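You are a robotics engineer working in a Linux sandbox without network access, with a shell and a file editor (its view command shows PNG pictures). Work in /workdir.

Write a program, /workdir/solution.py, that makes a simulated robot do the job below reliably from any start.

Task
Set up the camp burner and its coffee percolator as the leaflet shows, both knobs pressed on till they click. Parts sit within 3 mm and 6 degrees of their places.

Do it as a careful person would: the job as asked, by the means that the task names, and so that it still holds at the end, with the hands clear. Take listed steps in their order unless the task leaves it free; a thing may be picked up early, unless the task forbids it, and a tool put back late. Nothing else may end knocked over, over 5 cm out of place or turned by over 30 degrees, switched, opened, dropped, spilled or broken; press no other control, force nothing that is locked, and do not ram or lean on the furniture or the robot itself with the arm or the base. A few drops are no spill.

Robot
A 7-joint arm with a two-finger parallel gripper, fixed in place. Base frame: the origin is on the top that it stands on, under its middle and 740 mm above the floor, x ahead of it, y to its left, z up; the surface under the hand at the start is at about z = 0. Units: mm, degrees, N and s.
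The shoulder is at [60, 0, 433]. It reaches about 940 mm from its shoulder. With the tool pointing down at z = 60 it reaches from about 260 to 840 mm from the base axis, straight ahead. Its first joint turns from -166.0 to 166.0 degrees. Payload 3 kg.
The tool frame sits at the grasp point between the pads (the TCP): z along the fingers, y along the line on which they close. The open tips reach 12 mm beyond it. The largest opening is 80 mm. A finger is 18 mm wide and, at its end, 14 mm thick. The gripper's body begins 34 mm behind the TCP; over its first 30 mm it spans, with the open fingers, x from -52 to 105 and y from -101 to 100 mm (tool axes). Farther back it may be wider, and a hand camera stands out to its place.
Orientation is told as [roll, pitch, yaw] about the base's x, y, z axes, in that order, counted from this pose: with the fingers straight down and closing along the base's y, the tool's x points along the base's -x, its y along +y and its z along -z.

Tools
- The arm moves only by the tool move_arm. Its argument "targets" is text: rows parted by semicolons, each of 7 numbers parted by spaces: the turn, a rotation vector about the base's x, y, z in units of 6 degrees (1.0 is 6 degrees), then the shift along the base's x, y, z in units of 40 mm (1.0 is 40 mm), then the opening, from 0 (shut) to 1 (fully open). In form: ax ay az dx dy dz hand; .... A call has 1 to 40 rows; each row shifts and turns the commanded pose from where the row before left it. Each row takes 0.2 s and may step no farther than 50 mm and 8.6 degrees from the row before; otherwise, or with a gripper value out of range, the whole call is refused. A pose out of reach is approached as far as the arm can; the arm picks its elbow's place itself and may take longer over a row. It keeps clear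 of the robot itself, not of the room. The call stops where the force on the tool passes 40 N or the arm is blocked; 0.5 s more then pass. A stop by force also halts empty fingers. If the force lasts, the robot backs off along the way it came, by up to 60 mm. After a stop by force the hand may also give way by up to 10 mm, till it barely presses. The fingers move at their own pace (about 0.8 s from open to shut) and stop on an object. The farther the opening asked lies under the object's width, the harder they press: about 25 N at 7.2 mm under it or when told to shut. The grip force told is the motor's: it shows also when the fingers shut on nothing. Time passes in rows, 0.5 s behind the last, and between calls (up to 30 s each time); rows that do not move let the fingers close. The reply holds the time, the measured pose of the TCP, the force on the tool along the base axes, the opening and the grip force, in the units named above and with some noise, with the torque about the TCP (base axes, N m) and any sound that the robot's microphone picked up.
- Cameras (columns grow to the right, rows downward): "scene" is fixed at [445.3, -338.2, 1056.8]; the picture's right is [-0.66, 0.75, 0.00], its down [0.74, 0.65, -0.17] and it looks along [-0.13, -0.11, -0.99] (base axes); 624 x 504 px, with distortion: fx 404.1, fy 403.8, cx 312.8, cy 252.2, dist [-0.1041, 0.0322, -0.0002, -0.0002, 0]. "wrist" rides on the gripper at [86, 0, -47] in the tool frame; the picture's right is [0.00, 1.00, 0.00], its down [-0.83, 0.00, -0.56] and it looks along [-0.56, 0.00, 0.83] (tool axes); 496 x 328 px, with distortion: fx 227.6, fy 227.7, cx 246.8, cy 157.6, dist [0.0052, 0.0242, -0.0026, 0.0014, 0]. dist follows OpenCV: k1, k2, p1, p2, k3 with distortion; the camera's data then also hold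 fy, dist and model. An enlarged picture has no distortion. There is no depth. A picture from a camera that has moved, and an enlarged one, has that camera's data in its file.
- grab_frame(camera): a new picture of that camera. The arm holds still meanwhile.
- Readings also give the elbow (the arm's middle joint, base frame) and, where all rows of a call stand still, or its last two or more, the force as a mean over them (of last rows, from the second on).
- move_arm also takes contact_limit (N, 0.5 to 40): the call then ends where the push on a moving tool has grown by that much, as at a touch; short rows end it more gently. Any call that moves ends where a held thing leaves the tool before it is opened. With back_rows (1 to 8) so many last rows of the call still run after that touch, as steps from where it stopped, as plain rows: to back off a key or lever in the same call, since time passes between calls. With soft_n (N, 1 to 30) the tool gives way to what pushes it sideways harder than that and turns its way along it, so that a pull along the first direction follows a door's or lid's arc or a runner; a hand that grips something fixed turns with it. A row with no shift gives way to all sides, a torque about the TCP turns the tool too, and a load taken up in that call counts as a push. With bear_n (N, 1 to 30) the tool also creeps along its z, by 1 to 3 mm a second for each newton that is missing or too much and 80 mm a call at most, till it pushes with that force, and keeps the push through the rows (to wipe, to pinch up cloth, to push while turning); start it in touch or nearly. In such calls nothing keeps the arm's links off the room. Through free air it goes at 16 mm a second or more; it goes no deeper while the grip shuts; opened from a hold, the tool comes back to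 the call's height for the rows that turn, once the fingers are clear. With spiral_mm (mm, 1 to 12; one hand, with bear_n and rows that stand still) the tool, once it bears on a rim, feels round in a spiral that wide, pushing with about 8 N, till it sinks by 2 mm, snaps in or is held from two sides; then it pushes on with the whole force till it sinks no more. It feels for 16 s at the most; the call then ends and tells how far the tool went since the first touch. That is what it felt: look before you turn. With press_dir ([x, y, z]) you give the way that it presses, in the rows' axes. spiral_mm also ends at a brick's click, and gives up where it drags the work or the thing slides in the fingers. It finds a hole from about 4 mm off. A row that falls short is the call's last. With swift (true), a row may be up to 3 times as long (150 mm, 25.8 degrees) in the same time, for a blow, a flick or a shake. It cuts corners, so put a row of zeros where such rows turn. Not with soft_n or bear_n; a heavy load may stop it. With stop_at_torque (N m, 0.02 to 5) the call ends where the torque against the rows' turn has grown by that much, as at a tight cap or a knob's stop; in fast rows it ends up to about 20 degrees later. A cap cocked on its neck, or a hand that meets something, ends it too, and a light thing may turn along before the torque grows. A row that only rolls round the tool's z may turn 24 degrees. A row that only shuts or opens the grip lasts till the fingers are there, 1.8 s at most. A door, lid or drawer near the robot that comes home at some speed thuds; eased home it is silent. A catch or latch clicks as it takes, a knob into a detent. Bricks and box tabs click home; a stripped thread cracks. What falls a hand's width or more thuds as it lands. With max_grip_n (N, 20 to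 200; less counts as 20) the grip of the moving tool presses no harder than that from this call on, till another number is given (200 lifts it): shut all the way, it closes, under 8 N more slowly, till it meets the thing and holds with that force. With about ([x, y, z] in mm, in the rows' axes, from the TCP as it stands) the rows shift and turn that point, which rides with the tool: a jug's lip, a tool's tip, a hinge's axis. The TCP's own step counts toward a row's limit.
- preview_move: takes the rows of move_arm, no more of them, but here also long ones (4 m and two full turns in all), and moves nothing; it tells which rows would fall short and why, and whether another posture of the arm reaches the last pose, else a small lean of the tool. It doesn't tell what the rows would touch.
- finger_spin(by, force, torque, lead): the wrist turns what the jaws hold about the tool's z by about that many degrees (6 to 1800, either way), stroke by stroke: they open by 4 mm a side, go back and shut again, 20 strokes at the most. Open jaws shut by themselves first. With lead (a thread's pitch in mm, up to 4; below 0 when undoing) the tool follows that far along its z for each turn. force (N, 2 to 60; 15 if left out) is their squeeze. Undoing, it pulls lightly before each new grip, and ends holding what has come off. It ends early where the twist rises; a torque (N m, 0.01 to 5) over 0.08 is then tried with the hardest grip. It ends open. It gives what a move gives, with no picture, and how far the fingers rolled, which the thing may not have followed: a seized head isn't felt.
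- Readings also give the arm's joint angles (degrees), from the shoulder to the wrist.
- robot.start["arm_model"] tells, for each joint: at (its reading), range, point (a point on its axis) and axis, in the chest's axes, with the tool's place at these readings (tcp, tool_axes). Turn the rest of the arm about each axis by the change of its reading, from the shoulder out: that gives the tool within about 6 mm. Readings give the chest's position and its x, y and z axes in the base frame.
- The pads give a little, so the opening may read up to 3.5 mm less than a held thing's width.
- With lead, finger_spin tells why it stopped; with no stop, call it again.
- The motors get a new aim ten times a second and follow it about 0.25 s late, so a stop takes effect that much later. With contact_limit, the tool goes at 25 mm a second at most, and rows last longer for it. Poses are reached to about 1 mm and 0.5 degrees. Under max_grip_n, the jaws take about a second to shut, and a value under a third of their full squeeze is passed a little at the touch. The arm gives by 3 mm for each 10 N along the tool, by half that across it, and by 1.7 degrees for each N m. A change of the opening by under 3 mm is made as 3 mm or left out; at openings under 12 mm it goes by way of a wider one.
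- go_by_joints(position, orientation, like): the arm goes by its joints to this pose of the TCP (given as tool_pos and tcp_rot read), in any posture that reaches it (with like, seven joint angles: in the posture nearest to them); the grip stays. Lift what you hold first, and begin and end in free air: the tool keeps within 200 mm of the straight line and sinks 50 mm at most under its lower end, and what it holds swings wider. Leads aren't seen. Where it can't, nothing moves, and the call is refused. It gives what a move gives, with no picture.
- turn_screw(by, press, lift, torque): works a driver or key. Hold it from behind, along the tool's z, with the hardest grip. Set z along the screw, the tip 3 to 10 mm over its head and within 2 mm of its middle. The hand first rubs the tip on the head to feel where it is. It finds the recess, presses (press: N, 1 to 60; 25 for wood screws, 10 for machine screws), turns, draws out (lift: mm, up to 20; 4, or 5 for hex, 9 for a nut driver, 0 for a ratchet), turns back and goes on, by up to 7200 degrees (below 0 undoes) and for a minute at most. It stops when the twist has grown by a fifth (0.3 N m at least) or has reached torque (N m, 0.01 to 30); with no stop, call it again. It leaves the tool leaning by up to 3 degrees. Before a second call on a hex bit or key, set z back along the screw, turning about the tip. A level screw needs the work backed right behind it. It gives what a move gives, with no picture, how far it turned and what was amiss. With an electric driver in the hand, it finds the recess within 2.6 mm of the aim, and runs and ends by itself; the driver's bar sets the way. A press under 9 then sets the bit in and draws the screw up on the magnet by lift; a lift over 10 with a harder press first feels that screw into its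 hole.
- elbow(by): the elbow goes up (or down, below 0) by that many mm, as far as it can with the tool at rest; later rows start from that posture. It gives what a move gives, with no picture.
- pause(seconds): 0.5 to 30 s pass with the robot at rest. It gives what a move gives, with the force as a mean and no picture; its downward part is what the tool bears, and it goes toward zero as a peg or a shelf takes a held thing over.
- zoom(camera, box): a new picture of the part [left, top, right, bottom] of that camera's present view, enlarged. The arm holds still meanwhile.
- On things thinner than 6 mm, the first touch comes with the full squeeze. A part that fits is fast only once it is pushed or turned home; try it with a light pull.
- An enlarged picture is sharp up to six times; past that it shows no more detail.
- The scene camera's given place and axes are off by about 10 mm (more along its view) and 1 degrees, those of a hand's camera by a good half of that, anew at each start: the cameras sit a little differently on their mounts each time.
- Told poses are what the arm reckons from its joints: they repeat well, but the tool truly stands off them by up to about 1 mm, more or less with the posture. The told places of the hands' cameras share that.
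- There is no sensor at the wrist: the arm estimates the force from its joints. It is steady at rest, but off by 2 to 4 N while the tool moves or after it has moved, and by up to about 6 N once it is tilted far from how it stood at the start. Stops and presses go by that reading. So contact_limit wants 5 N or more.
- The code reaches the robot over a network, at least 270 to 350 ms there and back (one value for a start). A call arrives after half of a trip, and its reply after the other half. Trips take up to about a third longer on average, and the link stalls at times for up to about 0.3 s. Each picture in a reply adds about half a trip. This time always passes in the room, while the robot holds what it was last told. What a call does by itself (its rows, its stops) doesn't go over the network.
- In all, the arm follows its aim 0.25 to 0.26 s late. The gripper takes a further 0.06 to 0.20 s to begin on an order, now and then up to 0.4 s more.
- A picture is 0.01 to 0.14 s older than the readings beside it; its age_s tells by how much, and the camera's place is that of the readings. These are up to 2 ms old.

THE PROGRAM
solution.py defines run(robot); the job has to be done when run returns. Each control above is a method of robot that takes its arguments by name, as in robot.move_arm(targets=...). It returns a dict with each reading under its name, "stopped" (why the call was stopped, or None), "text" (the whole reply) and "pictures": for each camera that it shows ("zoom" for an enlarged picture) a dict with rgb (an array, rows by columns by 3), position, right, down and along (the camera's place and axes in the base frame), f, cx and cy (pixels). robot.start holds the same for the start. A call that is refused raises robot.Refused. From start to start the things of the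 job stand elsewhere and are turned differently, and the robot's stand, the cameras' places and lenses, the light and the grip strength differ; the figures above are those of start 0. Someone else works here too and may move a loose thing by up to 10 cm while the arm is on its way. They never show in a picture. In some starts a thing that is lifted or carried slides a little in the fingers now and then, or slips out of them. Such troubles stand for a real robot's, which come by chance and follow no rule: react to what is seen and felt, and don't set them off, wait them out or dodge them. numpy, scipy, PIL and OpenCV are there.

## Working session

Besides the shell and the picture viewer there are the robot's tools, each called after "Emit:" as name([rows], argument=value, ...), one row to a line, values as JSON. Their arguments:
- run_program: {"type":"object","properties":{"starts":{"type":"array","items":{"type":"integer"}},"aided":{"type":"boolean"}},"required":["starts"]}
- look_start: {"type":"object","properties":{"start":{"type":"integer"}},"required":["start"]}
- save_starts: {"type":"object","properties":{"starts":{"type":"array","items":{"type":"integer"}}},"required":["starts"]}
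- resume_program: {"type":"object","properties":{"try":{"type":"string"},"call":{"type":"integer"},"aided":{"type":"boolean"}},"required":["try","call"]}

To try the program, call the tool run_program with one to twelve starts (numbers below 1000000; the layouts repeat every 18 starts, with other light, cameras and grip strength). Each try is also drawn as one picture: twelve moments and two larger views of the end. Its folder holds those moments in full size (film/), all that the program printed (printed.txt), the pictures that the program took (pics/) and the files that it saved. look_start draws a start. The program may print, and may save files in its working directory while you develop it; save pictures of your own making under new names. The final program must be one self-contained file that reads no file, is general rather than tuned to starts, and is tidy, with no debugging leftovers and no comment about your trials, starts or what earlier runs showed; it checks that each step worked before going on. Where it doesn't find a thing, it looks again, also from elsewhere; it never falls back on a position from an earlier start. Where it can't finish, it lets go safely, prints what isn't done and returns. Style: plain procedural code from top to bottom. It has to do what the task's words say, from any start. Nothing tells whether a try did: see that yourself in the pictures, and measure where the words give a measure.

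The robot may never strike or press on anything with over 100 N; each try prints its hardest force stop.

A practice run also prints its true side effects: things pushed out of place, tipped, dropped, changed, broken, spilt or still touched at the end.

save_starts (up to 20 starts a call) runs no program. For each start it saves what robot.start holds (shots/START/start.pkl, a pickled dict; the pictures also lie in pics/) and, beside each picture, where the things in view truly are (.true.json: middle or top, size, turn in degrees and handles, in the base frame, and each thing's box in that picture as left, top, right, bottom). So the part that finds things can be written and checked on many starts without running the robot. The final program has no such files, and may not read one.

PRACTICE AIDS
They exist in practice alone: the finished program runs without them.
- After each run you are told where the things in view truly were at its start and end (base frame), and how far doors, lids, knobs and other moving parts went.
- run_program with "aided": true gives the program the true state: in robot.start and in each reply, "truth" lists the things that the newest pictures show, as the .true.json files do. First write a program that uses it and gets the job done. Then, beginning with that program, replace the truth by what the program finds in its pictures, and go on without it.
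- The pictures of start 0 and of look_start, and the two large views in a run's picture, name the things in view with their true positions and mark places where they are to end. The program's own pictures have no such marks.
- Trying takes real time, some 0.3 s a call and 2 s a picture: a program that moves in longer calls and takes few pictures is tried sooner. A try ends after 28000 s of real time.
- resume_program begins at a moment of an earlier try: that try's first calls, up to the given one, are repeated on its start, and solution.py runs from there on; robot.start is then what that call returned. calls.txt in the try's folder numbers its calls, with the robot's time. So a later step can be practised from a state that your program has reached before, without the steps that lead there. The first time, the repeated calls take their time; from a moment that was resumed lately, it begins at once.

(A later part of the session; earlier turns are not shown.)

```bash
cd /workdir && sed -n 1,380p src/f_job.py
```

```text
# ---------------------------------------------------------------- taking a part

# Where a part is held: its width there, then the heights of the pads' middle, of the lowest place for the
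# fingertips and of the top of what they press on.
HOLDS = {'gas knob': (28, 10, 1.5, 14), 'burner head': (48, 24, 14, 26), 'burner cap': (50, 11.5, 1.5, 13.7),
         'support': (4, 42, 20, 54), 'pot': (3.5, 111, 90, 120), 'pump stem': (7, 111, 90, 120),
         'basket': (14, 34, 10, 36), 'spreader plate': (17, 12, 3.7, 12), 'lid': (26, 20, 11, 22),
         'lid knob': (35, 9, 1.5, 15), 'knobbed lid': (35, 19, 11.5, 25)}
# Where a part that has fallen over is held: its width there, between which heights, and the places along its axis
# from the middle of that stretch and across it.
MIDWAY, ON_THE_WALL, ON_THE_SKIRT = [(0, 0)], [(0, 41.7), (0, -41.7)], [(0, 37.3), (0, -37.3)]
SIDE_HOLDS = {'gas knob': (28, 0, 14, MIDWAY), 'burner head': (48, 16, 26, MIDWAY), 'burner cap': (50, 6, 13.7, MIDWAY),
              'support': (16, 11, 30, [(0, 0), (5, 0)]), 'pot': (3.5, 100, 120, ON_THE_WALL),
              'pump stem': (7, 28, 100, [(20, 0), (-22, 0)]), 'basket': (70, 0, 38, MIDWAY),
              'spreader plate': (70, 0, 2.5, MIDWAY), 'lid': (3.4, 0, 6, ON_THE_SKIRT),
              'lid knob': (35, 0, 15, MIDWAY), 'knobbed lid': (3.4, 0, 6, ON_THE_SKIRT)}
# Where a part goes, in the leaflet's order: what takes it, its pose on that, and how high over that pose it
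# is clear of everything and begins to be guided.
SEATS = {'gas knob': ('burner', VALVE @ shift(z=26), 10, 10),
         'burner head': ('burner', shift(z=35), 13, 13),
         'burner cap': ('burner head', shift(z=20), 6, 6),
         **{f'support {index + 1}': ('burner', slot @ shift(z=34), 14, 14) for index, slot in enumerate(SLOTS)},
         'pot': ('burner', shift(z=78), 10, 0),
         'pump stem': ('pot', shift(z=4), 116, 6),
         'basket': ('pump stem', shift(z=65), 55, 55),
         'spreader plate': ('basket', shift(z=38), 17, 17),
         'lid': ('pot', shift(z=114), 10, 10),
         'lid knob': ('lid', shift(z=10), 12, 12)}
STEPS = list(SEATS)
SEATS['knobbed lid'] = SEATS['lid']
KNOBS = {'gas knob': 16, 'lid knob': 26}
# Ways to hold a part: the hand's pitch, then how far the pads stay back from its axis or, if it has fallen, the yaw.
STYLES = [(0, 0), (10, 0), (20, 0), (30, 0), (38, 0), (46, 0), (-10, 0), (-20, 0), (38, 6), (47, 7)]
SIDE_STYLES = [(pitch, yaw) for pitch in (-23, -12, 0, 15, 30, 40, 48) for yaw in (0, 180)]
NOTHING = np.zeros((0, 3))
# How far a thing that stands on its seat may be off: mm along, then degrees about the base's axes.
ON_THE_LEVEL = [2, 2, 0.3, 0.1, 0.1, 2]


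def fallen(name):
    """Whether a part has fallen over; one in the hand counts as it lay."""
    return tilt(S.things[name]) > 26


def for_the_rack(name):
    """Whether a part is a fallen support, which is dropped into the rack first, to be taken from above again."""
    return name in HOLDERS and fallen(name)


def seating(name):
    return ('rack', shift(z=7), 8, 8) if for_the_rack(name) else SEATS[name]


def seat_of(name):
    base, pose, _, _ = seating(name)
    return S.things[base] @ pose


def spins(name):
    """The poses on its seat that are as good as one another for a part; in the rack, any empty holder will do."""
    if for_the_rack(name):
        return np.array([holder @ turn(z=yaw) @ turn(x=lean) for owner, holder in HOLDERS.items() if owner <= name
                         for yaw in (0, 180) for lean in (-4.5, 4.5)])
    return np.array([turn(z=yaw) for yaw in range(0, 360, 360 if kind(name) in KEYED else 15)])


def width_of(name):
    """How wide a part is where it is held; a support on its edge is held by its faces as ever."""
    by_the_sides = fallen(name) and not (name in HOLDERS and abs(S.things[name][2, 0]) > 0.5)
    return (SIDE_HOLDS if by_the_sides else HOLDS)[kind(name)][0]


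def gap_for(name):
    """How far the jaws are opened round a part."""
    spare = 6 if for_the_rack(name) else 8 if name == 'basket' or S.tight else 13
    return min(width_of(name) + spare, 80)


def way_off(name, tools):
    """The direction in which the hand at each pose draws off a part."""
    return -tools[..., :3, 2] if fallen(name) else np.broadcast_to(S.things[name][:3, 2], tools.shape[:-2] + (3,))


def top_holds(name, pitch, back):
    """Tool poses that hold a standing part in one of the styles, and points along what the pads are to press on."""
    _, middle, lowest, top = HOLDS[kind(name)]
    height = max(middle, lowest + 8.8 * np.cos(np.radians(pitch)) + 9 * abs(np.sin(np.radians(pitch))))
    hand = shift(x=back) @ DOWN @ turn(y=pitch) @ shift(z=-3.2)
    if name == 'pot':
        holds = [turn(z=angle + side) @ shift(y=41.7, z=height) @ turn(x=2) @ turn(z=yaw) @ hand
                 for angle in range(-45, 46, 15) for side in (0, 180) for yaw in (0, 180)]
    else:
        holds = [shift(z=height) @ turn(z=yaw) @ hand
                 for yaw in range(0, 360, 180 if kind(name) in KEYED else 5 if S.tight else 15)]
    return S.things[name] @ holds, apply(S.things[name], lattice([0], [0], np.arange(top - 0.25, 0, -0.5)))


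def side_holds(name, pitch, yaw):
    """The like for a fallen part: the jaws close level and square to its axis, the hand turned either way."""
    pose, (_, low, high, spots) = S.things[name], SIDE_HOLDS[kind(name)]
    axis = apply(pose, lattice([0], [0], np.arange(low + 0.25, high, 0.5)))
    yaw += np.degrees(np.arctan2(pose[1, 2], pose[0, 2]))
    tools = [shift(*axis.mean(0) + along * pose[:3, 2]) @ turn(z=yaw + more) @ shift(y=side) @ DOWN @ turn(y=pitch)
             for more in range(0, 360, 15 if tilt(pose) > 168 else 360) for along, side in spots]
    return tools @ shift(z=-3.2), axis + [0, 0, 1.2]


def wood_near(view, name):
    """Points of the boards' top round a part."""
    (x, y, _), steps = middle_of(name, S.things[name]), np.arange(-90, 91, 2)
    points = lattice(steps + x, steps + y, [BOARD])
    wooden = sample(view, painted(view, 'board') & ~covered(view), points).reshape(len(steps), -1)
    return points[cv2.morphologyEx(wooden.astype(np.uint8), cv2.MORPH_OPEN, np.ones((3, 3))).ravel() > 0]


def raised_clear(name, tools, axis, skin, wood):
    """Tool poses raised until the fingers clear a part and the ground, and how many mm of the axis the pads span."""
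    up, width = np.array([0, 0, 1]) if fallen(name) else S.things[name][:3, 2], gap_for(name)
    raises = np.full(len(tools), 99.0)
    for height in np.arange(0, 14, 0.5) if fallen(name) else np.arange(10.0):
        left = np.flatnonzero(raises > height)
        raised = shifted(tools[left], height * up)
        lowest = tip_height(raised, width)
        clear = (lowest > 1) & (hand_room(raised, width, skin) > 1)
        low = clear & (lowest < BOARD + 1)
        clear[low] = hand_room(raised[low], width, wood) > 1
        raises[left[clear]] = height
    tools = shifted(tools, np.outer(raises, up))
    x, _, z = np.array([apply(np.linalg.inv(tool), axis) for tool in tools]).T
    return tools, 0.5 * ((np.abs(x) < 9) & (z > -5.5) & (z < 12)).sum(0)


def work_costs(tools, way_up, width, near, far, wood=None):
    """The cost of coming along a straight way to each tool pose; the near points may come closer than the far."""
    way_up, costs = np.broadcast_to(way_up, (len(tools), 3)), np.full(len(tools), np.inf)
    upper, upper_miss = solve(shifted(tools, way_up))
    joints, miss = solve(tools, upper)
    floor = floor_room(tools, wood)
    able = np.flatnonzero((miss < 0.5) & (upper_miss < 0.5) & (floor > 6))
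    if len(able):
        way = [shifted(tools[able], way_up[able] * share)
               for share in np.linspace(0, 1, int(np.linalg.norm(way_up[0]) / 25) + 2)]
        far = far[cKDTree(tools[able, :3, 3]).query(far)[0] < 330]
        close = hand_room(way[0], width, near)
        room = np.min([hand_room(poses, width, far) for poses in way]
                      + [floor[able], arm_room(joints[able]), (4 * close + 4) * (close > (0 if S.held else 0.5))], 0)
        costs[able] = np.where(room > (2.5 if S.tight or S.held else 6),
                               strain(joints[able]) + strain(upper[able]) + 25 / np.maximum(room, 1), np.inf)
    return costs


def landings(name, grip, place):
    """Poses in which to let go of a fallen part over a place, and costs for how it leans and drops from them."""
    poses = on_the_ground(name, np.array([DOWN @ turn(y=pitch) @ grip for pitch in range(-70, 86, 5)]))
    poses = shifted(poses, [place[2, 3] * np.eye(3)[2] - middle_of(name, pose) * [1, 1, 0] for pose in poses])
    tools = poses @ np.linalg.inv(grip)
    drops = np.maximum(7 - floor_room(tools), place[2, 3] + 1 - tip_height(tools, gap_for(name))).clip(0)
    costs = tilt(poses) / 25 + drops / 15 + 6 * sum(tilt(poses) > limit for limit in RESTS[kind(name)].values())
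    best = [index for index in np.argsort(costs) if drops[index] < 60][:6]
    goals = [shift(*place[:2, 3], drops[index]) @ turn(z=yaw) @ poses[index]
             for index in best for yaw in range(0, 360, 20)]
    return np.array(goals), np.repeat(costs[best], 18)


def relayings(name, places):
    """Poses in which a fallen part could lie at the places as it does now, and costs for taking it from there."""
    pose = S.things[name]
    away = shift(*-middle_of(name, pose)[:2], -skin_of(name, pose)[:, 2].min())
    changes = np.array([place @ turn(z=yaw) @ away for place in places for yaw in range(0, 360, 30)])
    tools = changes @ side_holds(name, 48, 0)[0][0]
    tools[:, 2, 3] = np.maximum(tools[:, 2, 3], BOARD + 17)
    return changes @ pose, 15 + work_costs(tools, 35 * way_off(name, tools), gap_for(name), NOTHING, obstacles([name]))


def best_placing(name, grip, places, ignored=()):
    """The cost and the pose of the best way to set a part, which sits so in the hand, on one of the places."""
    base, _, clear, _ = seating(name)
    on_the_seat = places[0][2, 3] > BOARD + 3
    if fallen(name) and not on_the_seat:
        ways = [relayings(name, places)] + [landings(name, grip, place) for place in places if name not in HOLDERS]
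        goals, costs = map(np.concatenate, zip(*ways))
    else:
        goals, costs = np.vstack([place @ spins(name) for place in places]), 0
    near = {*S.built, base} if on_the_seat else S.built
    tools, around = goals @ np.linalg.inv(grip), (gap_for(name), points_on(near), obstacles([name, *near, *ignored]))
    costs = costs + work_costs(tools, (0, 0, clear + 30 if on_the_seat else 35), *around)
    if fallen(name):
        able = np.flatnonzero(np.isfinite(costs))
        costs[able] += 0.1 * work_costs(tools[able], 40 * way_off(name, tools[able]), *around) if len(able) else 0
    return costs.min(), goals[costs.argmin()]


def plan_holds(name, places, wood, ignored=()):
    """The holds that let the arm both take a part and set it down on one of the places, the best first."""
    pose, options = S.things[name], []
    fine_skin = apply(pose, surface(SHAPES[kind(name)], 2.5))
    for style in SIDE_STYLES if fallen(name) else STYLES:
        tools, axis = (side_holds if fallen(name) else top_holds)(name, *style)
        tools, spans = raised_clear(name, tools, axis, fine_skin, wood)
        costs = work_costs(tools, 35 * way_off(name, tools), gap_for(name), skin_of(name, pose),
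                           obstacles([name, *ignored]), wood if fallen(name) else None)
        costs += np.where(spans > (2 if fallen(name) else 4), 0.3 * np.maximum(10 - spans, 0), np.inf)
        if not fallen(name):
            costs += (style[0] / (22 if style[0] > 0 else 12)) ** 2 + style[1] / 5
        costs += 0.1 * np.linalg.norm(solve(tools)[0] - S.joints, axis=1)
        placing = None
        for index in np.flatnonzero(np.isfinite(costs)):
            hold = np.linalg.inv(pose) @ tools[index]
            if placing is None or kind(name) in KEYED or fallen(name) and tilt(pose) < 168:
                placing = best_placing(name, np.linalg.inv(hold), places, ignored)
            options.append(SimpleNamespace(cost=costs[index] + placing[0], key=(*style, int(index)), hold=hold,
                                           goal=placing[1]))
    return sorted((option for option in options if np.isfinite(option.cost)), key=lambda option: option.cost)


def holding():
    """Whether the jaws are as far apart as the held part is wide."""
    width = width_of(S.held)
    return max(1.5, width - 4) < S.width < width + 3


def in_reach(goal):
    return arm_clear(goal) and 'fall short' not in S.robot.preview_move(targets=as_rows([goal]))['text']


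def approach(goals, limit=7.0):
    """Moves gently through poses, each time allowing for what the arm stands off its aim; False at a touch."""
    return all(arm_clear(goal) and feel(moved(goal, difference(S.tool, S.aim)), limit, 4) for goal in goals)


def let_go(name, pose):
    """Opens the jaws, draws the hand off a part and notes where that is now."""
    S.held = None
    set_opening(gap_for(name))
    if fallen(name):
        glide(S.aim @ shift(z=-40), 4)
    rise(45)
    S.things[name] = pose


def short_of(name, hold, gap):
    """The tool pose so many mm before a hold."""
    tool = S.things[name] @ hold
    return shift(*gap * way_off(name, tool)) @ tool


def grasp(name, hold):
    """Goes down to a part, shuts the jaws on it and lifts it; False if it isn't in the hand then."""
    pose = S.things[name]
    if name == 'support 1' and distance(S.things['rack'] @ HOLDERS[name], pose) < 5:
        S.things['rack'] = shift(*difference(S.things['rack'] @ HOLDERS[name], pose)[:2]) @ S.things['rack']
    glide(short_of(name, hold, 30))
    if not approach([short_of(name, hold, 16), shift(z=-3 if for_the_rack(name) else 0) @ pose @ hold], 6):
        rise(0.7)
    slack = difference(np.eye(4), np.linalg.inv(S.tool) @ pose @ hold)
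    note('down', slack.round(1))  #dev
    if np.abs(slack).max() >= 3:
        let_go(name, pose)
        return False
    set_opening(0)
    S.held, S.grip = name, moved(np.eye(4), slack * [1, 0, 1, 0, 1, 0]) @ np.linalg.inv(hold)
    note('shut', S.width)  #dev
    if holding() and rise(35) and holding():
        note('lifted', S.width)  #dev
        return True
    note('GRASP FAILED', S.width)  #dev
    let_go(name, pose)
    lose(name, pose)
    return False


def take(name, places, wood):
    """Picks a part up so that it can be set down on one of the places; False if that failed."""
    refused = set()
    for _ in range(8):
        options = [option for option in plan_holds(name, places, wood) if option.key not in refused]
        if not options:
            return False
        best, pose = options[0], S.things[name]
        note('hold', name, 'cost %.1f' % best.cost, best.key, 'of', len(options), 'lean %.0f' % tilt(best.goal) * int(fallen(name)))  #dev
        S.opening = gap_for(name)
        if not travel(short_of(name, best.hold, 35)) or not in_reach(pose @ best.hold):
            refused.add(best.key)
        elif not look_again(name):
            rise(60)
            return False
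        elif np.abs(difference(pose, S.things[name])).max() < 4:
            return grasp(name, best.hold)
    return False


# ---------------------------------------------------------------- putting a part aside

def free_spots(view, name, busy):
    """Level places near a part where it would keep out of the way of the hand at the busy poses."""
    pose, radius, steps = S.things[name], RADII[kind(name)], np.arange(-300, 301, 15)
    places = lattice(steps + pose[0, 3], steps + pose[1, 3], [0])
    places = places[S.tabletop.find_simplex(places[:, :2]) >= 0]
    under = places[:, None] + np.vstack([circle(radius + 8, 4, 8), circle(radius / 2, 4, 8)])
    seen = sample(view, ~covered(view), under)
    wood = (sample(view, painted(view, 'board'), under) & seen).sum(1) / np.maximum(seen.sum(1), 1)
    places[:, 2] = BOARD * wood.round()
    level = (seen.mean(1) > 0.4) & (np.abs(wood - 0.5) > 0.47) & inside(view, project(view, under)[0]).all(1)
    others, leaflet, spots = cKDTree(obstacles([name])), cKDTree(points_on(['leaflet'])), []
    for place in places[level]:
        spot = shift(*place) @ turn(z=heading(pose))
        skin = skin_of(name, spot)[::3]
        gap, reach = others.query(skin)[0].min(), np.linalg.norm(place - S.base)
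        if gap > 14 and others.query(place + [0, 0, 15])[0] > radius and hand_room(busy, 60, skin).min(initial=99) > 20:
            away = min(np.linalg.norm(place - S.middle), 230) + min(leaflet.query(place)[0], 130)
            spots.append((abs(reach - 500) / 150 + 60 / min(gap, 60) - away / 40, spot))
    chosen = []
    for _, spot in sorted(spots, key=lambda entry: entry[0]):
        if len(chosen) < (12 if fallen(name) else 6) and all(distance(spot, other) > 40 for other in chosen):
            chosen.append(spot)
    return chosen


def put_down(places):
    """Sets the held part down by touch on the best of the places, or where it lay; False if it is still in the hand.

    A part that lay on its side is let go as nearly upright as may be, and one that has slipped out is noted as lost.
    """
    name, was_fallen = S.held, fallen(S.held)
    cost, goal = best_placing(name, S.grip, places)
    if np.isinf(cost):
        goal = shift(z=4) @ S.things[name]
    tool = goal @ np.linalg.inv(S.grip)
    note('put down', name, goal[:3, 3].round(), cost, 'lean %.0f low %.0f' % (tilt(goal), skin_of(name, goal)[:, 2].min()))  #dev
    if holding() and travel(shift(z=35) @ tool) and holding():
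        depth = min(11, floor_room(tool[None])[0] - 3) if was_fallen else 11
        approach([shift(z=18) @ tool, shift(z=-depth) @ tool])
        let_go(name, S.tool @ S.grip)
        if was_fallen:
            lose(name, shift(*middle_of(name, goal)[:2], BOARD))
    elif not holding():
        note('LOST', name)  #dev
        S.held, below = None, middle_of(name, S.tool @ S.grip)[:2]
        over_its_seat = np.linalg.norm(below - seat_of(name)[:2, 3]) < 30 if SEATS[name][0] in S.built else False
        lose(name, seat_of(name) if over_its_seat else shift(*below, BOARD))
    return not S.held


def set_aside(name, busy, waiting):
    """Moves a part to a free spot for the sake of the waiting ones; False if that couldn't be done."""
    places = fetch(name, busy, waiting)
    return places is not None and put_down(places) and inspect(name) is not None


def make_room(name, places, wood, busy, waiting):
    """Moves what keeps the hand from taking a part to the places, or else the part itself; False if nothing helps."""
    loose = [other for other in STEPS
             if other in S.things and other not in (name, *waiting, *S.built, *HOLDERS)]
    for ignored in [[other] for other in loose] + [loose] if loose and len(waiting) < 3 else []:
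        for option in plan_holds(name, places, wood, ignored)[:1]:
            hand = np.array([S.things[name], option.goal]) @ option.hold
            blocker = min(ignored, key=lambda other: hand_room(hand, 60, skin_of(other, S.things[other])).min())
            note('blocker', blocker)  #dev
            if set_aside(blocker, [*busy, *hand], [*waiting, name]) or not {name, *loose} <= set(S.things):
                return True
            if S.held:
                return False
    return not waiting and (name not in HOLDERS or fallen(name)) and set_aside(name, [], [name])


def is_low(skin):
    return np.ptp(skin[:, 2]) < 20


def push_starts(skin, middle, way, wood):
    """Stacks of tool poses with the shut fingertips behind a part or, to drag a low one, just over its top."""
    ground, top = skin[:, 2].min(), skin[skin[:, 2].argmax()]
    hands = np.array([turn(z=yaw) @ DOWN @ turn(y=pitch) @ shift(x=9 * np.sign(pitch), z=-12)
                      for yaw in range(0, 360, 20) for pitch in (-15, 0, 15, 30)])
    if is_low(skin):
        face = skin[skin[:, 2] > top[2] - 2].mean(0)
        for ahead in (0, 10):
            starts = shifted(hands, np.append(face[:2], top[2] + 2) + ahead * way)
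```

```bash
cd /workdir && sed -n 380,700p src/f_job.py
```

```text
            starts = shifted(hands, np.append(face[:2], top[2] + 2) + ahead * way)
            yield starts[hand_room(starts, 0, wood) > 1]
        return
    for spot in (np.append(middle[:2], ground + 3), np.append(top[:2], (ground + top[2]) / 2 - 3)):
        swath = skin[np.abs(np.cross(way, skin - spot)[:, 2]) < 18]
        starts = shifted(hands, spot + way * (((swath - spot) @ way).min() - 19))
        if hand_room(np.concatenate([starts, shifted(starts, 50 * way)]), 0, wood).min() < 2:
            starts[:, 2, 3] += max(BOARD + 3 - spot[2], 0)
        yield starts[hand_room(starts, 0, skin) > 1.5]


def pushes(name, wood):
    """Ways to move a part toward open ground with the shut fingertips, as cost, first tool pose and direction."""
    skin, middle, far = skin_of(name, S.things[name]), middle_of(name, S.things[name]), obstacles([name])
    around = cKDTree(far)
    in_the_way = cKDTree(np.vstack([far, wood - [0, 0, 4]])) if skin[:, 2].min() < 5 else around
    for way in circle(1, 0, 0.26):
        gaps = [min(in_the_way.query(skin[::2] + length * way)[0].min(), 35) for length in (0, 10, 20, 30, 40)]
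        end = middle + 40 * way
        if min(gaps[1:]) < min(gaps[0] - 1, 8) or S.tabletop.find_simplex(end[:2]) < 0:
            continue
        gain = gaps[-1] + min(around.query(end + [0, 0, 60])[0], 110) - abs(np.linalg.norm(end - S.base) - 500) / 4
        for starts in push_starts(skin, middle, way, wood):
            costs = (180 - tilt(starts)) / 60 + sum(9 * (distance(starts, tried) < 7) for tried in S.pushed)
            for length in (0, 50, 25):
                able = np.isfinite(costs)
                if able.any():
                    costs[able] += work_costs(shifted(starts[able], length * way), (0, 0, 50), 0, NOTHING, far) / 3
            if np.isfinite(costs).any():
                yield costs.min() - gain / 4, starts[costs.argmin()], way


def push_free(name, wood):
    """Pushes or drags a part that can't be held where it lies; False if there is no way to."""
    S.opening, low = 0.0, is_low(skin_of(name, S.things[name]))
    for _, start, way in sorted(pushes(name, wood), key=lambda entry: entry[0])[:3]:
        note('PUSH', name, way.round(1), start[:3, 3].round(), low)  #dev
        if travel(shift(z=50) @ start):
            S.pushed.append(start)
            touched = not approach([shift(z=20) @ start, shift(z=-8 * low) @ start], 6)
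            if low and touched and distance(S.tool, start) < 6:
                glide(shift(z=-2) @ S.aim)
                feel(shift(*40 * way) @ S.aim, 14)
            elif not touched:
                feel(shift(*50 * way) @ start)
                glide(shift(*-8 * way) @ S.aim, 3)
            rise(60)
            lose(name, shift(*40 * way) @ S.things[name])
            return True
    return False


def fetch(name, busy=(), waiting=()):
    """Picks a part up for its seat or, if others wait for that, for a free spot; returns those places or None."""
    for _ in range(11):
        view = inspect(name)
        if view is None:
            break
        places = free_spots(view, name, np.reshape(busy, (-1, 4, 4))) if waiting else [seat_of(name)]
        if not places:
            break
        wood = wood_near(view, name)
        if plan_holds(name, places, wood):
            if take(name, places, wood):
                return places
        elif not make_room(name, places, wood, busy, waiting):
            if S.held or waiting or S.tight and not (name in S.things and push_free(name, wood)):
                break
            S.tight = True
    return None


# ---------------------------------------------------------------- seating a part

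def measure_held():
    """Updates how the part sits in the hand, which is as before unless a picture shows that it has slid.

    A support held by its faces shows only its edge, so a slide of it has to be felt instead.
    """
    name = S.held
    view = close_up(skin_of(name, S.tool @ S.grip), 12)
    axes = view.tool[:3, :3][:, [0, 2, 1]]
    found, quality, _ = fit([view], name, view.tool @ S.grip, [0.5, 0.5, 0.5, 0.5, 0.5, 0.7], 1.5, axes)
    starts = [view.tool @ turn(y=angle) @ S.grip for angle in (0, -3, 3, -6, 6, -10, 10, -15, 15)]
    slid, slid_quality, _ = match([view], name, starts, 8, [2, 3, 0.7, 1, 1, 4], axes)
    note('in hand', name, 'q %.2f %.2f' % (quality, slid_quality), *(difference(S.grip, np.linalg.inv(view.tool) @ pose).round(1) for pose in (found, slid)), error(name, view.tool @ S.grip))  #dev
    lead = 0.02 if for_the_rack(name) else np.inf if name in HOLDERS else 0.12
    if slid_quality > max(0.55, quality + lead):
        found, quality = slid, slid_quality
    if quality > 0.35:
        S.grip = np.linalg.inv(view.tool) @ found


def carry_along(name, pose):
    """Gives a thing of the assembly a new pose, and moves those that came after it too."""
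    change = pose @ np.linalg.inv(S.things[name])
    for other in S.built[S.built.index(name):]:
        S.things[other] = change @ S.things[other]


def measure_base(name):
    """Corrects the assembly's pose by the thing that takes a part, or by one below; False if none shows."""
    while name in SEATS:
        name = SEATS[name][0]
        view = close_up(skin_of(name, S.things[name]), 8)
        for reach, least in ((3, 0.45), (10, 0.55)):
            pose, quality, _ = match([view], name, [S.things[name]], reach, [1.5, 1.5, 0.5, 0.2, 0.2, 1])
            note('target', name, 'q %.2f' % quality, difference(S.things[name], pose).round(1))  #dev
            if quality > least:
                carry_along(name, pose)
                return True
    return False


def seat(name):
    """Brings the held part home on its seat and lets go; False if it didn't go home.

    The arm gives outward at each touch and drags the pot along, so that is set down a little inward.
    """
    base, _, clear, guided = seating(name)
    inward = shift(*unit(S.base - S.middle) * (1.2 if name == 'pot' else 0))
    in_a_slot = name in HOLDERS and base == 'burner'
    nudges = circle(1.2, 0, 9)[::2]
    if name in HOLDERS:
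        nudges = lattice([2.5, -2.5, 5, -5], [0], [0]) if in_a_slot else lattice([0], [1.5, -1.5, 3, -3], [0])
    for nudge in [np.zeros(3), np.zeros(3), *nudges]:
        cost, goal = best_placing(name, S.grip, [seat_of(name)])
        spin = np.linalg.inv(seat_of(name)) @ goal

        def over(height):
            return inward @ seat_of(name) @ shift(*nudge) @ spin @ shift(z=height) @ np.linalg.inv(S.grip)

        if np.isinf(cost) or not travel(over(clear + 30)) or not holding():
            return False
        measure_held()
        if base != 'rack' and not measure_base(name):
            found = find_burner(S.middle)
            if found is None:
                return False
            carry_along('burner', found[1])
            continue
        glide(over(clear + 22))
        S.clicked = False
        if approach([over(guided + 12), over(guided + 3)]):
            note('entry', difference(over(guided + 3), S.tool).round(1))  #dev
            approach([over(-2.5)])
        left = difference(over(0), S.tool)
        note('sunk', left.round(1), S.force, S.width, S.clicked)  #dev
        if not holding():
            return False
        if left[2] < (max(2, guided - 6.5) if guided else clear / 2):
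            let_go(name, inward @ seat_of(name) @ spin)
            if base == 'rack':
                S.things[name] = shift(z=-7) @ upright(S.things[name])
            else:
                S.built.append(name)
            return True
        if in_a_slot and 1.5 < left[2] - guided < 15:
            S.grip = S.grip @ shift(z=guided - left[2])
        glide(over(clear + 30), 5)
    return False


def press(name):
    """Presses a knob with the shut fingertips, ever harder, until it clicks; False if it didn't."""
    top = S.things[name] @ shift(z=KNOBS[name])
    pitches = np.repeat([0, 10, 20], 24)
    tools = np.array([top @ turn(z=15 * index) @ DOWN @ turn(y=pitch) @ shift(z=-12)
                      for index, pitch in enumerate(pitches)])
    costs = work_costs(shift(z=1) @ tools, np.array([0, 0, 30.0]), 0, NOTHING, obstacles(S.built))
    tool = tools[np.argmin(costs + pitches / 4 + np.linalg.norm(difference(S.tool, tools), axis=1) / 60)]
    S.opening = 0.0
    if travel(shift(z=25) @ tool) and approach([shift(z=9) @ tool]):
        for force in (12, 20, 29, 38):
            if not S.clicked:
                approach([shift(z=-20) @ tool], force)
                note('pressed', force, difference(tool, S.tool).round(1), S.force, S.clicked)  #dev
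                glide(shift(z=4) @ tool, 3)
    rise(40)
    return S.clicked


def side_views(names, slope):
    """Enlarged views of things of the assembly, slanting down from three sides."""
    points = points_on(names)
    for angle in (90, 210, 330):
        if look_at(points.mean(0), 270, (S.things['burner'] @ turn(z=angle))[:3, :3] @ (1, 0, -slope)):
            yield close_up(points, 10)


def measure_pot():
    """Measures the burner and the pot on it from the sides; False if they don't show."""
    names, steps = ('burner', 'pot'), []
    for view in side_views(names, 1):
        fits = [match([view], name, [S.things[name]], reach, ON_THE_LEVEL) for name, reach in zip(names, (3, 12))]
        note('side', 'q %.2f %.2f' % (fits[0][1], fits[1][1]), difference(fits[1][0], fits[0][0] @ shift(z=78)).round(1))  #dev
        if min(quality for _, quality, _ in fits) > 0.62:
            steps.append([difference(S.things[name], pose) for name, (pose, _, _) in zip(names, fits)])
    if steps:
        for name, pose in [(name, moved(S.things[name], step)) for name, step in zip(names, np.mean(steps, 0))]:
            carry_along(name, pose)
    return bool(steps)


def shows_in_place(name):
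    """Whether a part shows where it is thought to be, from here or else from the sides."""
    pose = S.things[name]
    for view in chain([close_up(skin_of(name, pose), 12)], side_views([name], 2.5)):
        _, quality, _ = match([view], name, [pose], 1 if name in HOLDERS else 3, [1, 1, 0.5, 0.5, 0.5, 1])
        found = match([view], name, [pose], 1 if name in HOLDERS else 3, [1, 1, 0.5, 0.5, 0.5, 1])[0]  #dev
        note('check', name, 'q %.2f 0' % quality, difference(pose, found).round(1), error(name, found))  #dev
        if quality > 0.45:
            return True
    return False


def sits_right(name):
    """Whether a part that was let go is on its seat, which may have moved with the pot; if not, it is noted as lost."""
    if shows_in_place(name) or 'pot' in S.built and measure_pot() and shows_in_place(name):
        return True
    S.built.remove(name)
    lose(name, S.things[name])
    return False


def install(name):
    """Takes one part from where it lies to its seat; False if that failed."""
    S.tight = False
    for _ in range(5):
        if fetch(name) is None:
            return False
        origin = S.things[name]
        if fallen(name):
            origin = shift(*middle_of(name, origin)[:2], min(skin_of(name, origin)[:, 2].min(), BOARD))
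        if not seat(name):
            if not put_down([origin]):
                return False
        elif name in S.built and sits_right(name):
            if name not in KNOBS or S.clicked:
                return True
            if not press(name):
                S.built.remove(name)
            elif sits_right(name):
                return True
    return False


def shift_pot(change):
    """Takes the pot by the top of its handle and lifts it over a little, watching how far it goes."""
    pot, pitches = S.things['pot'], np.array([-10, -20, -30])
    tools = np.array([pot @ shift(x=64, z=104) @ turn(x=180) @ turn(y=pitch) @ shift(z=-3.2) for pitch in pitches])
    costs = work_costs(tools, np.array([0, 0, 50.0]), 22, points_on(S.built), obstacles(S.built)) - pitches / 8
    tool, S.opening = tools[costs.argmin()], 22.0
    note('handle', costs.round(1))  #dev
    if not np.isfinite(costs.min()) or not travel(shift(z=50) @ tool):
        return
    if approach([shift(z=20) @ tool, tool]):
        seen, quality, _ = match([close_up(skin_of('pot', pot), 10)], 'pot', [pot], 3, ON_THE_LEVEL)
        note('before %.2f' % quality, difference(pot, seen).round(1))  #dev
        approach([seen @ np.linalg.inv(pot) @ tool])
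        goal, aim = change @ seen, change @ S.aim
        set_opening(12)
        set_opening(0)
        for _ in range(3):
            for pose in (shift(z=4) @ S.aim, shift(z=4) @ aim, aim):
                glide(pose, 2)
            seen, now_quality, _ = match([close_up(skin_of('pot', goal), 10)], 'pot', [goal], 3, ON_THE_LEVEL)
            note('drawing %.2f' % now_quality, difference(seen, goal).round(1), S.force)  #dev
            if min(quality, now_quality) < 0.45 or distance(seen, goal) < 0.6:
                break
            aim = shift(*difference(seen, goal)[:2]) @ aim
        carry_along('pot', change @ pot)
        set_opening(22)
    rise(50)


def centre_pot():
    """Brings the pot, which the later steps may have dragged, back to its place; False if it isn't seen there."""
    for leeway in (2.0, 2.0, 2.2, 2.5):
        if not measure_pot():
            return False
        step = difference(S.things['pot'], seat_of('pot'))
        note('POT OFF', step.round(1), error('pot', S.things['pot']), error('burner', S.things['burner']))  #dev
        if np.hypot(*step[:2]) < leeway and abs(step[5]) < 2 + leeway:
            return True
        shift_pot(seat_of('pot') @ np.linalg.inv(S.things['pot']))
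    return False


def finish_off():
    """Sees to it that the pot ends in the middle of the burner, with its lid on; False if it doesn't."""
    S.things['knobbed lid'] = S.things.pop('lid')
    del S.things['lid knob']
    S.built[-2:] = ['knobbed lid']
    for _ in range(3):
        centred = centre_pot()
        if sits_right('knobbed lid'):
            return centred
        if not install('knobbed lid'):
            break
    return False


def run(robot):
    robot = Spy(robot)  #dev
    start_up(robot)
    if not get_bearings():
        print("Not done: the burner and its leaflet weren't found.")
        return
    search()
    S.tabletop = Delaunay([pose[:2, 3] for name, pose in S.things.items() if name not in ('stand', 'robot')]
                          + list(apply(S.things['leaflet'], [(-200, 0, 0), (200, 0, 0)])[:, :2]))
    if not all(install(name) for name in STEPS):
        print('Not done:', ', '.join(name for name in STEPS if name not in S.built))
    elif not finish_off():
        print("Not done: the pot isn't seen in the middle of the burner with its lid on.")
    if S.held:
        feel(shift(z=-S.aim[2, 3]) @ S.aim)
        let_go(S.held, S.tool @ S.grip)
    rise(60)
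    finish()  #dev
```

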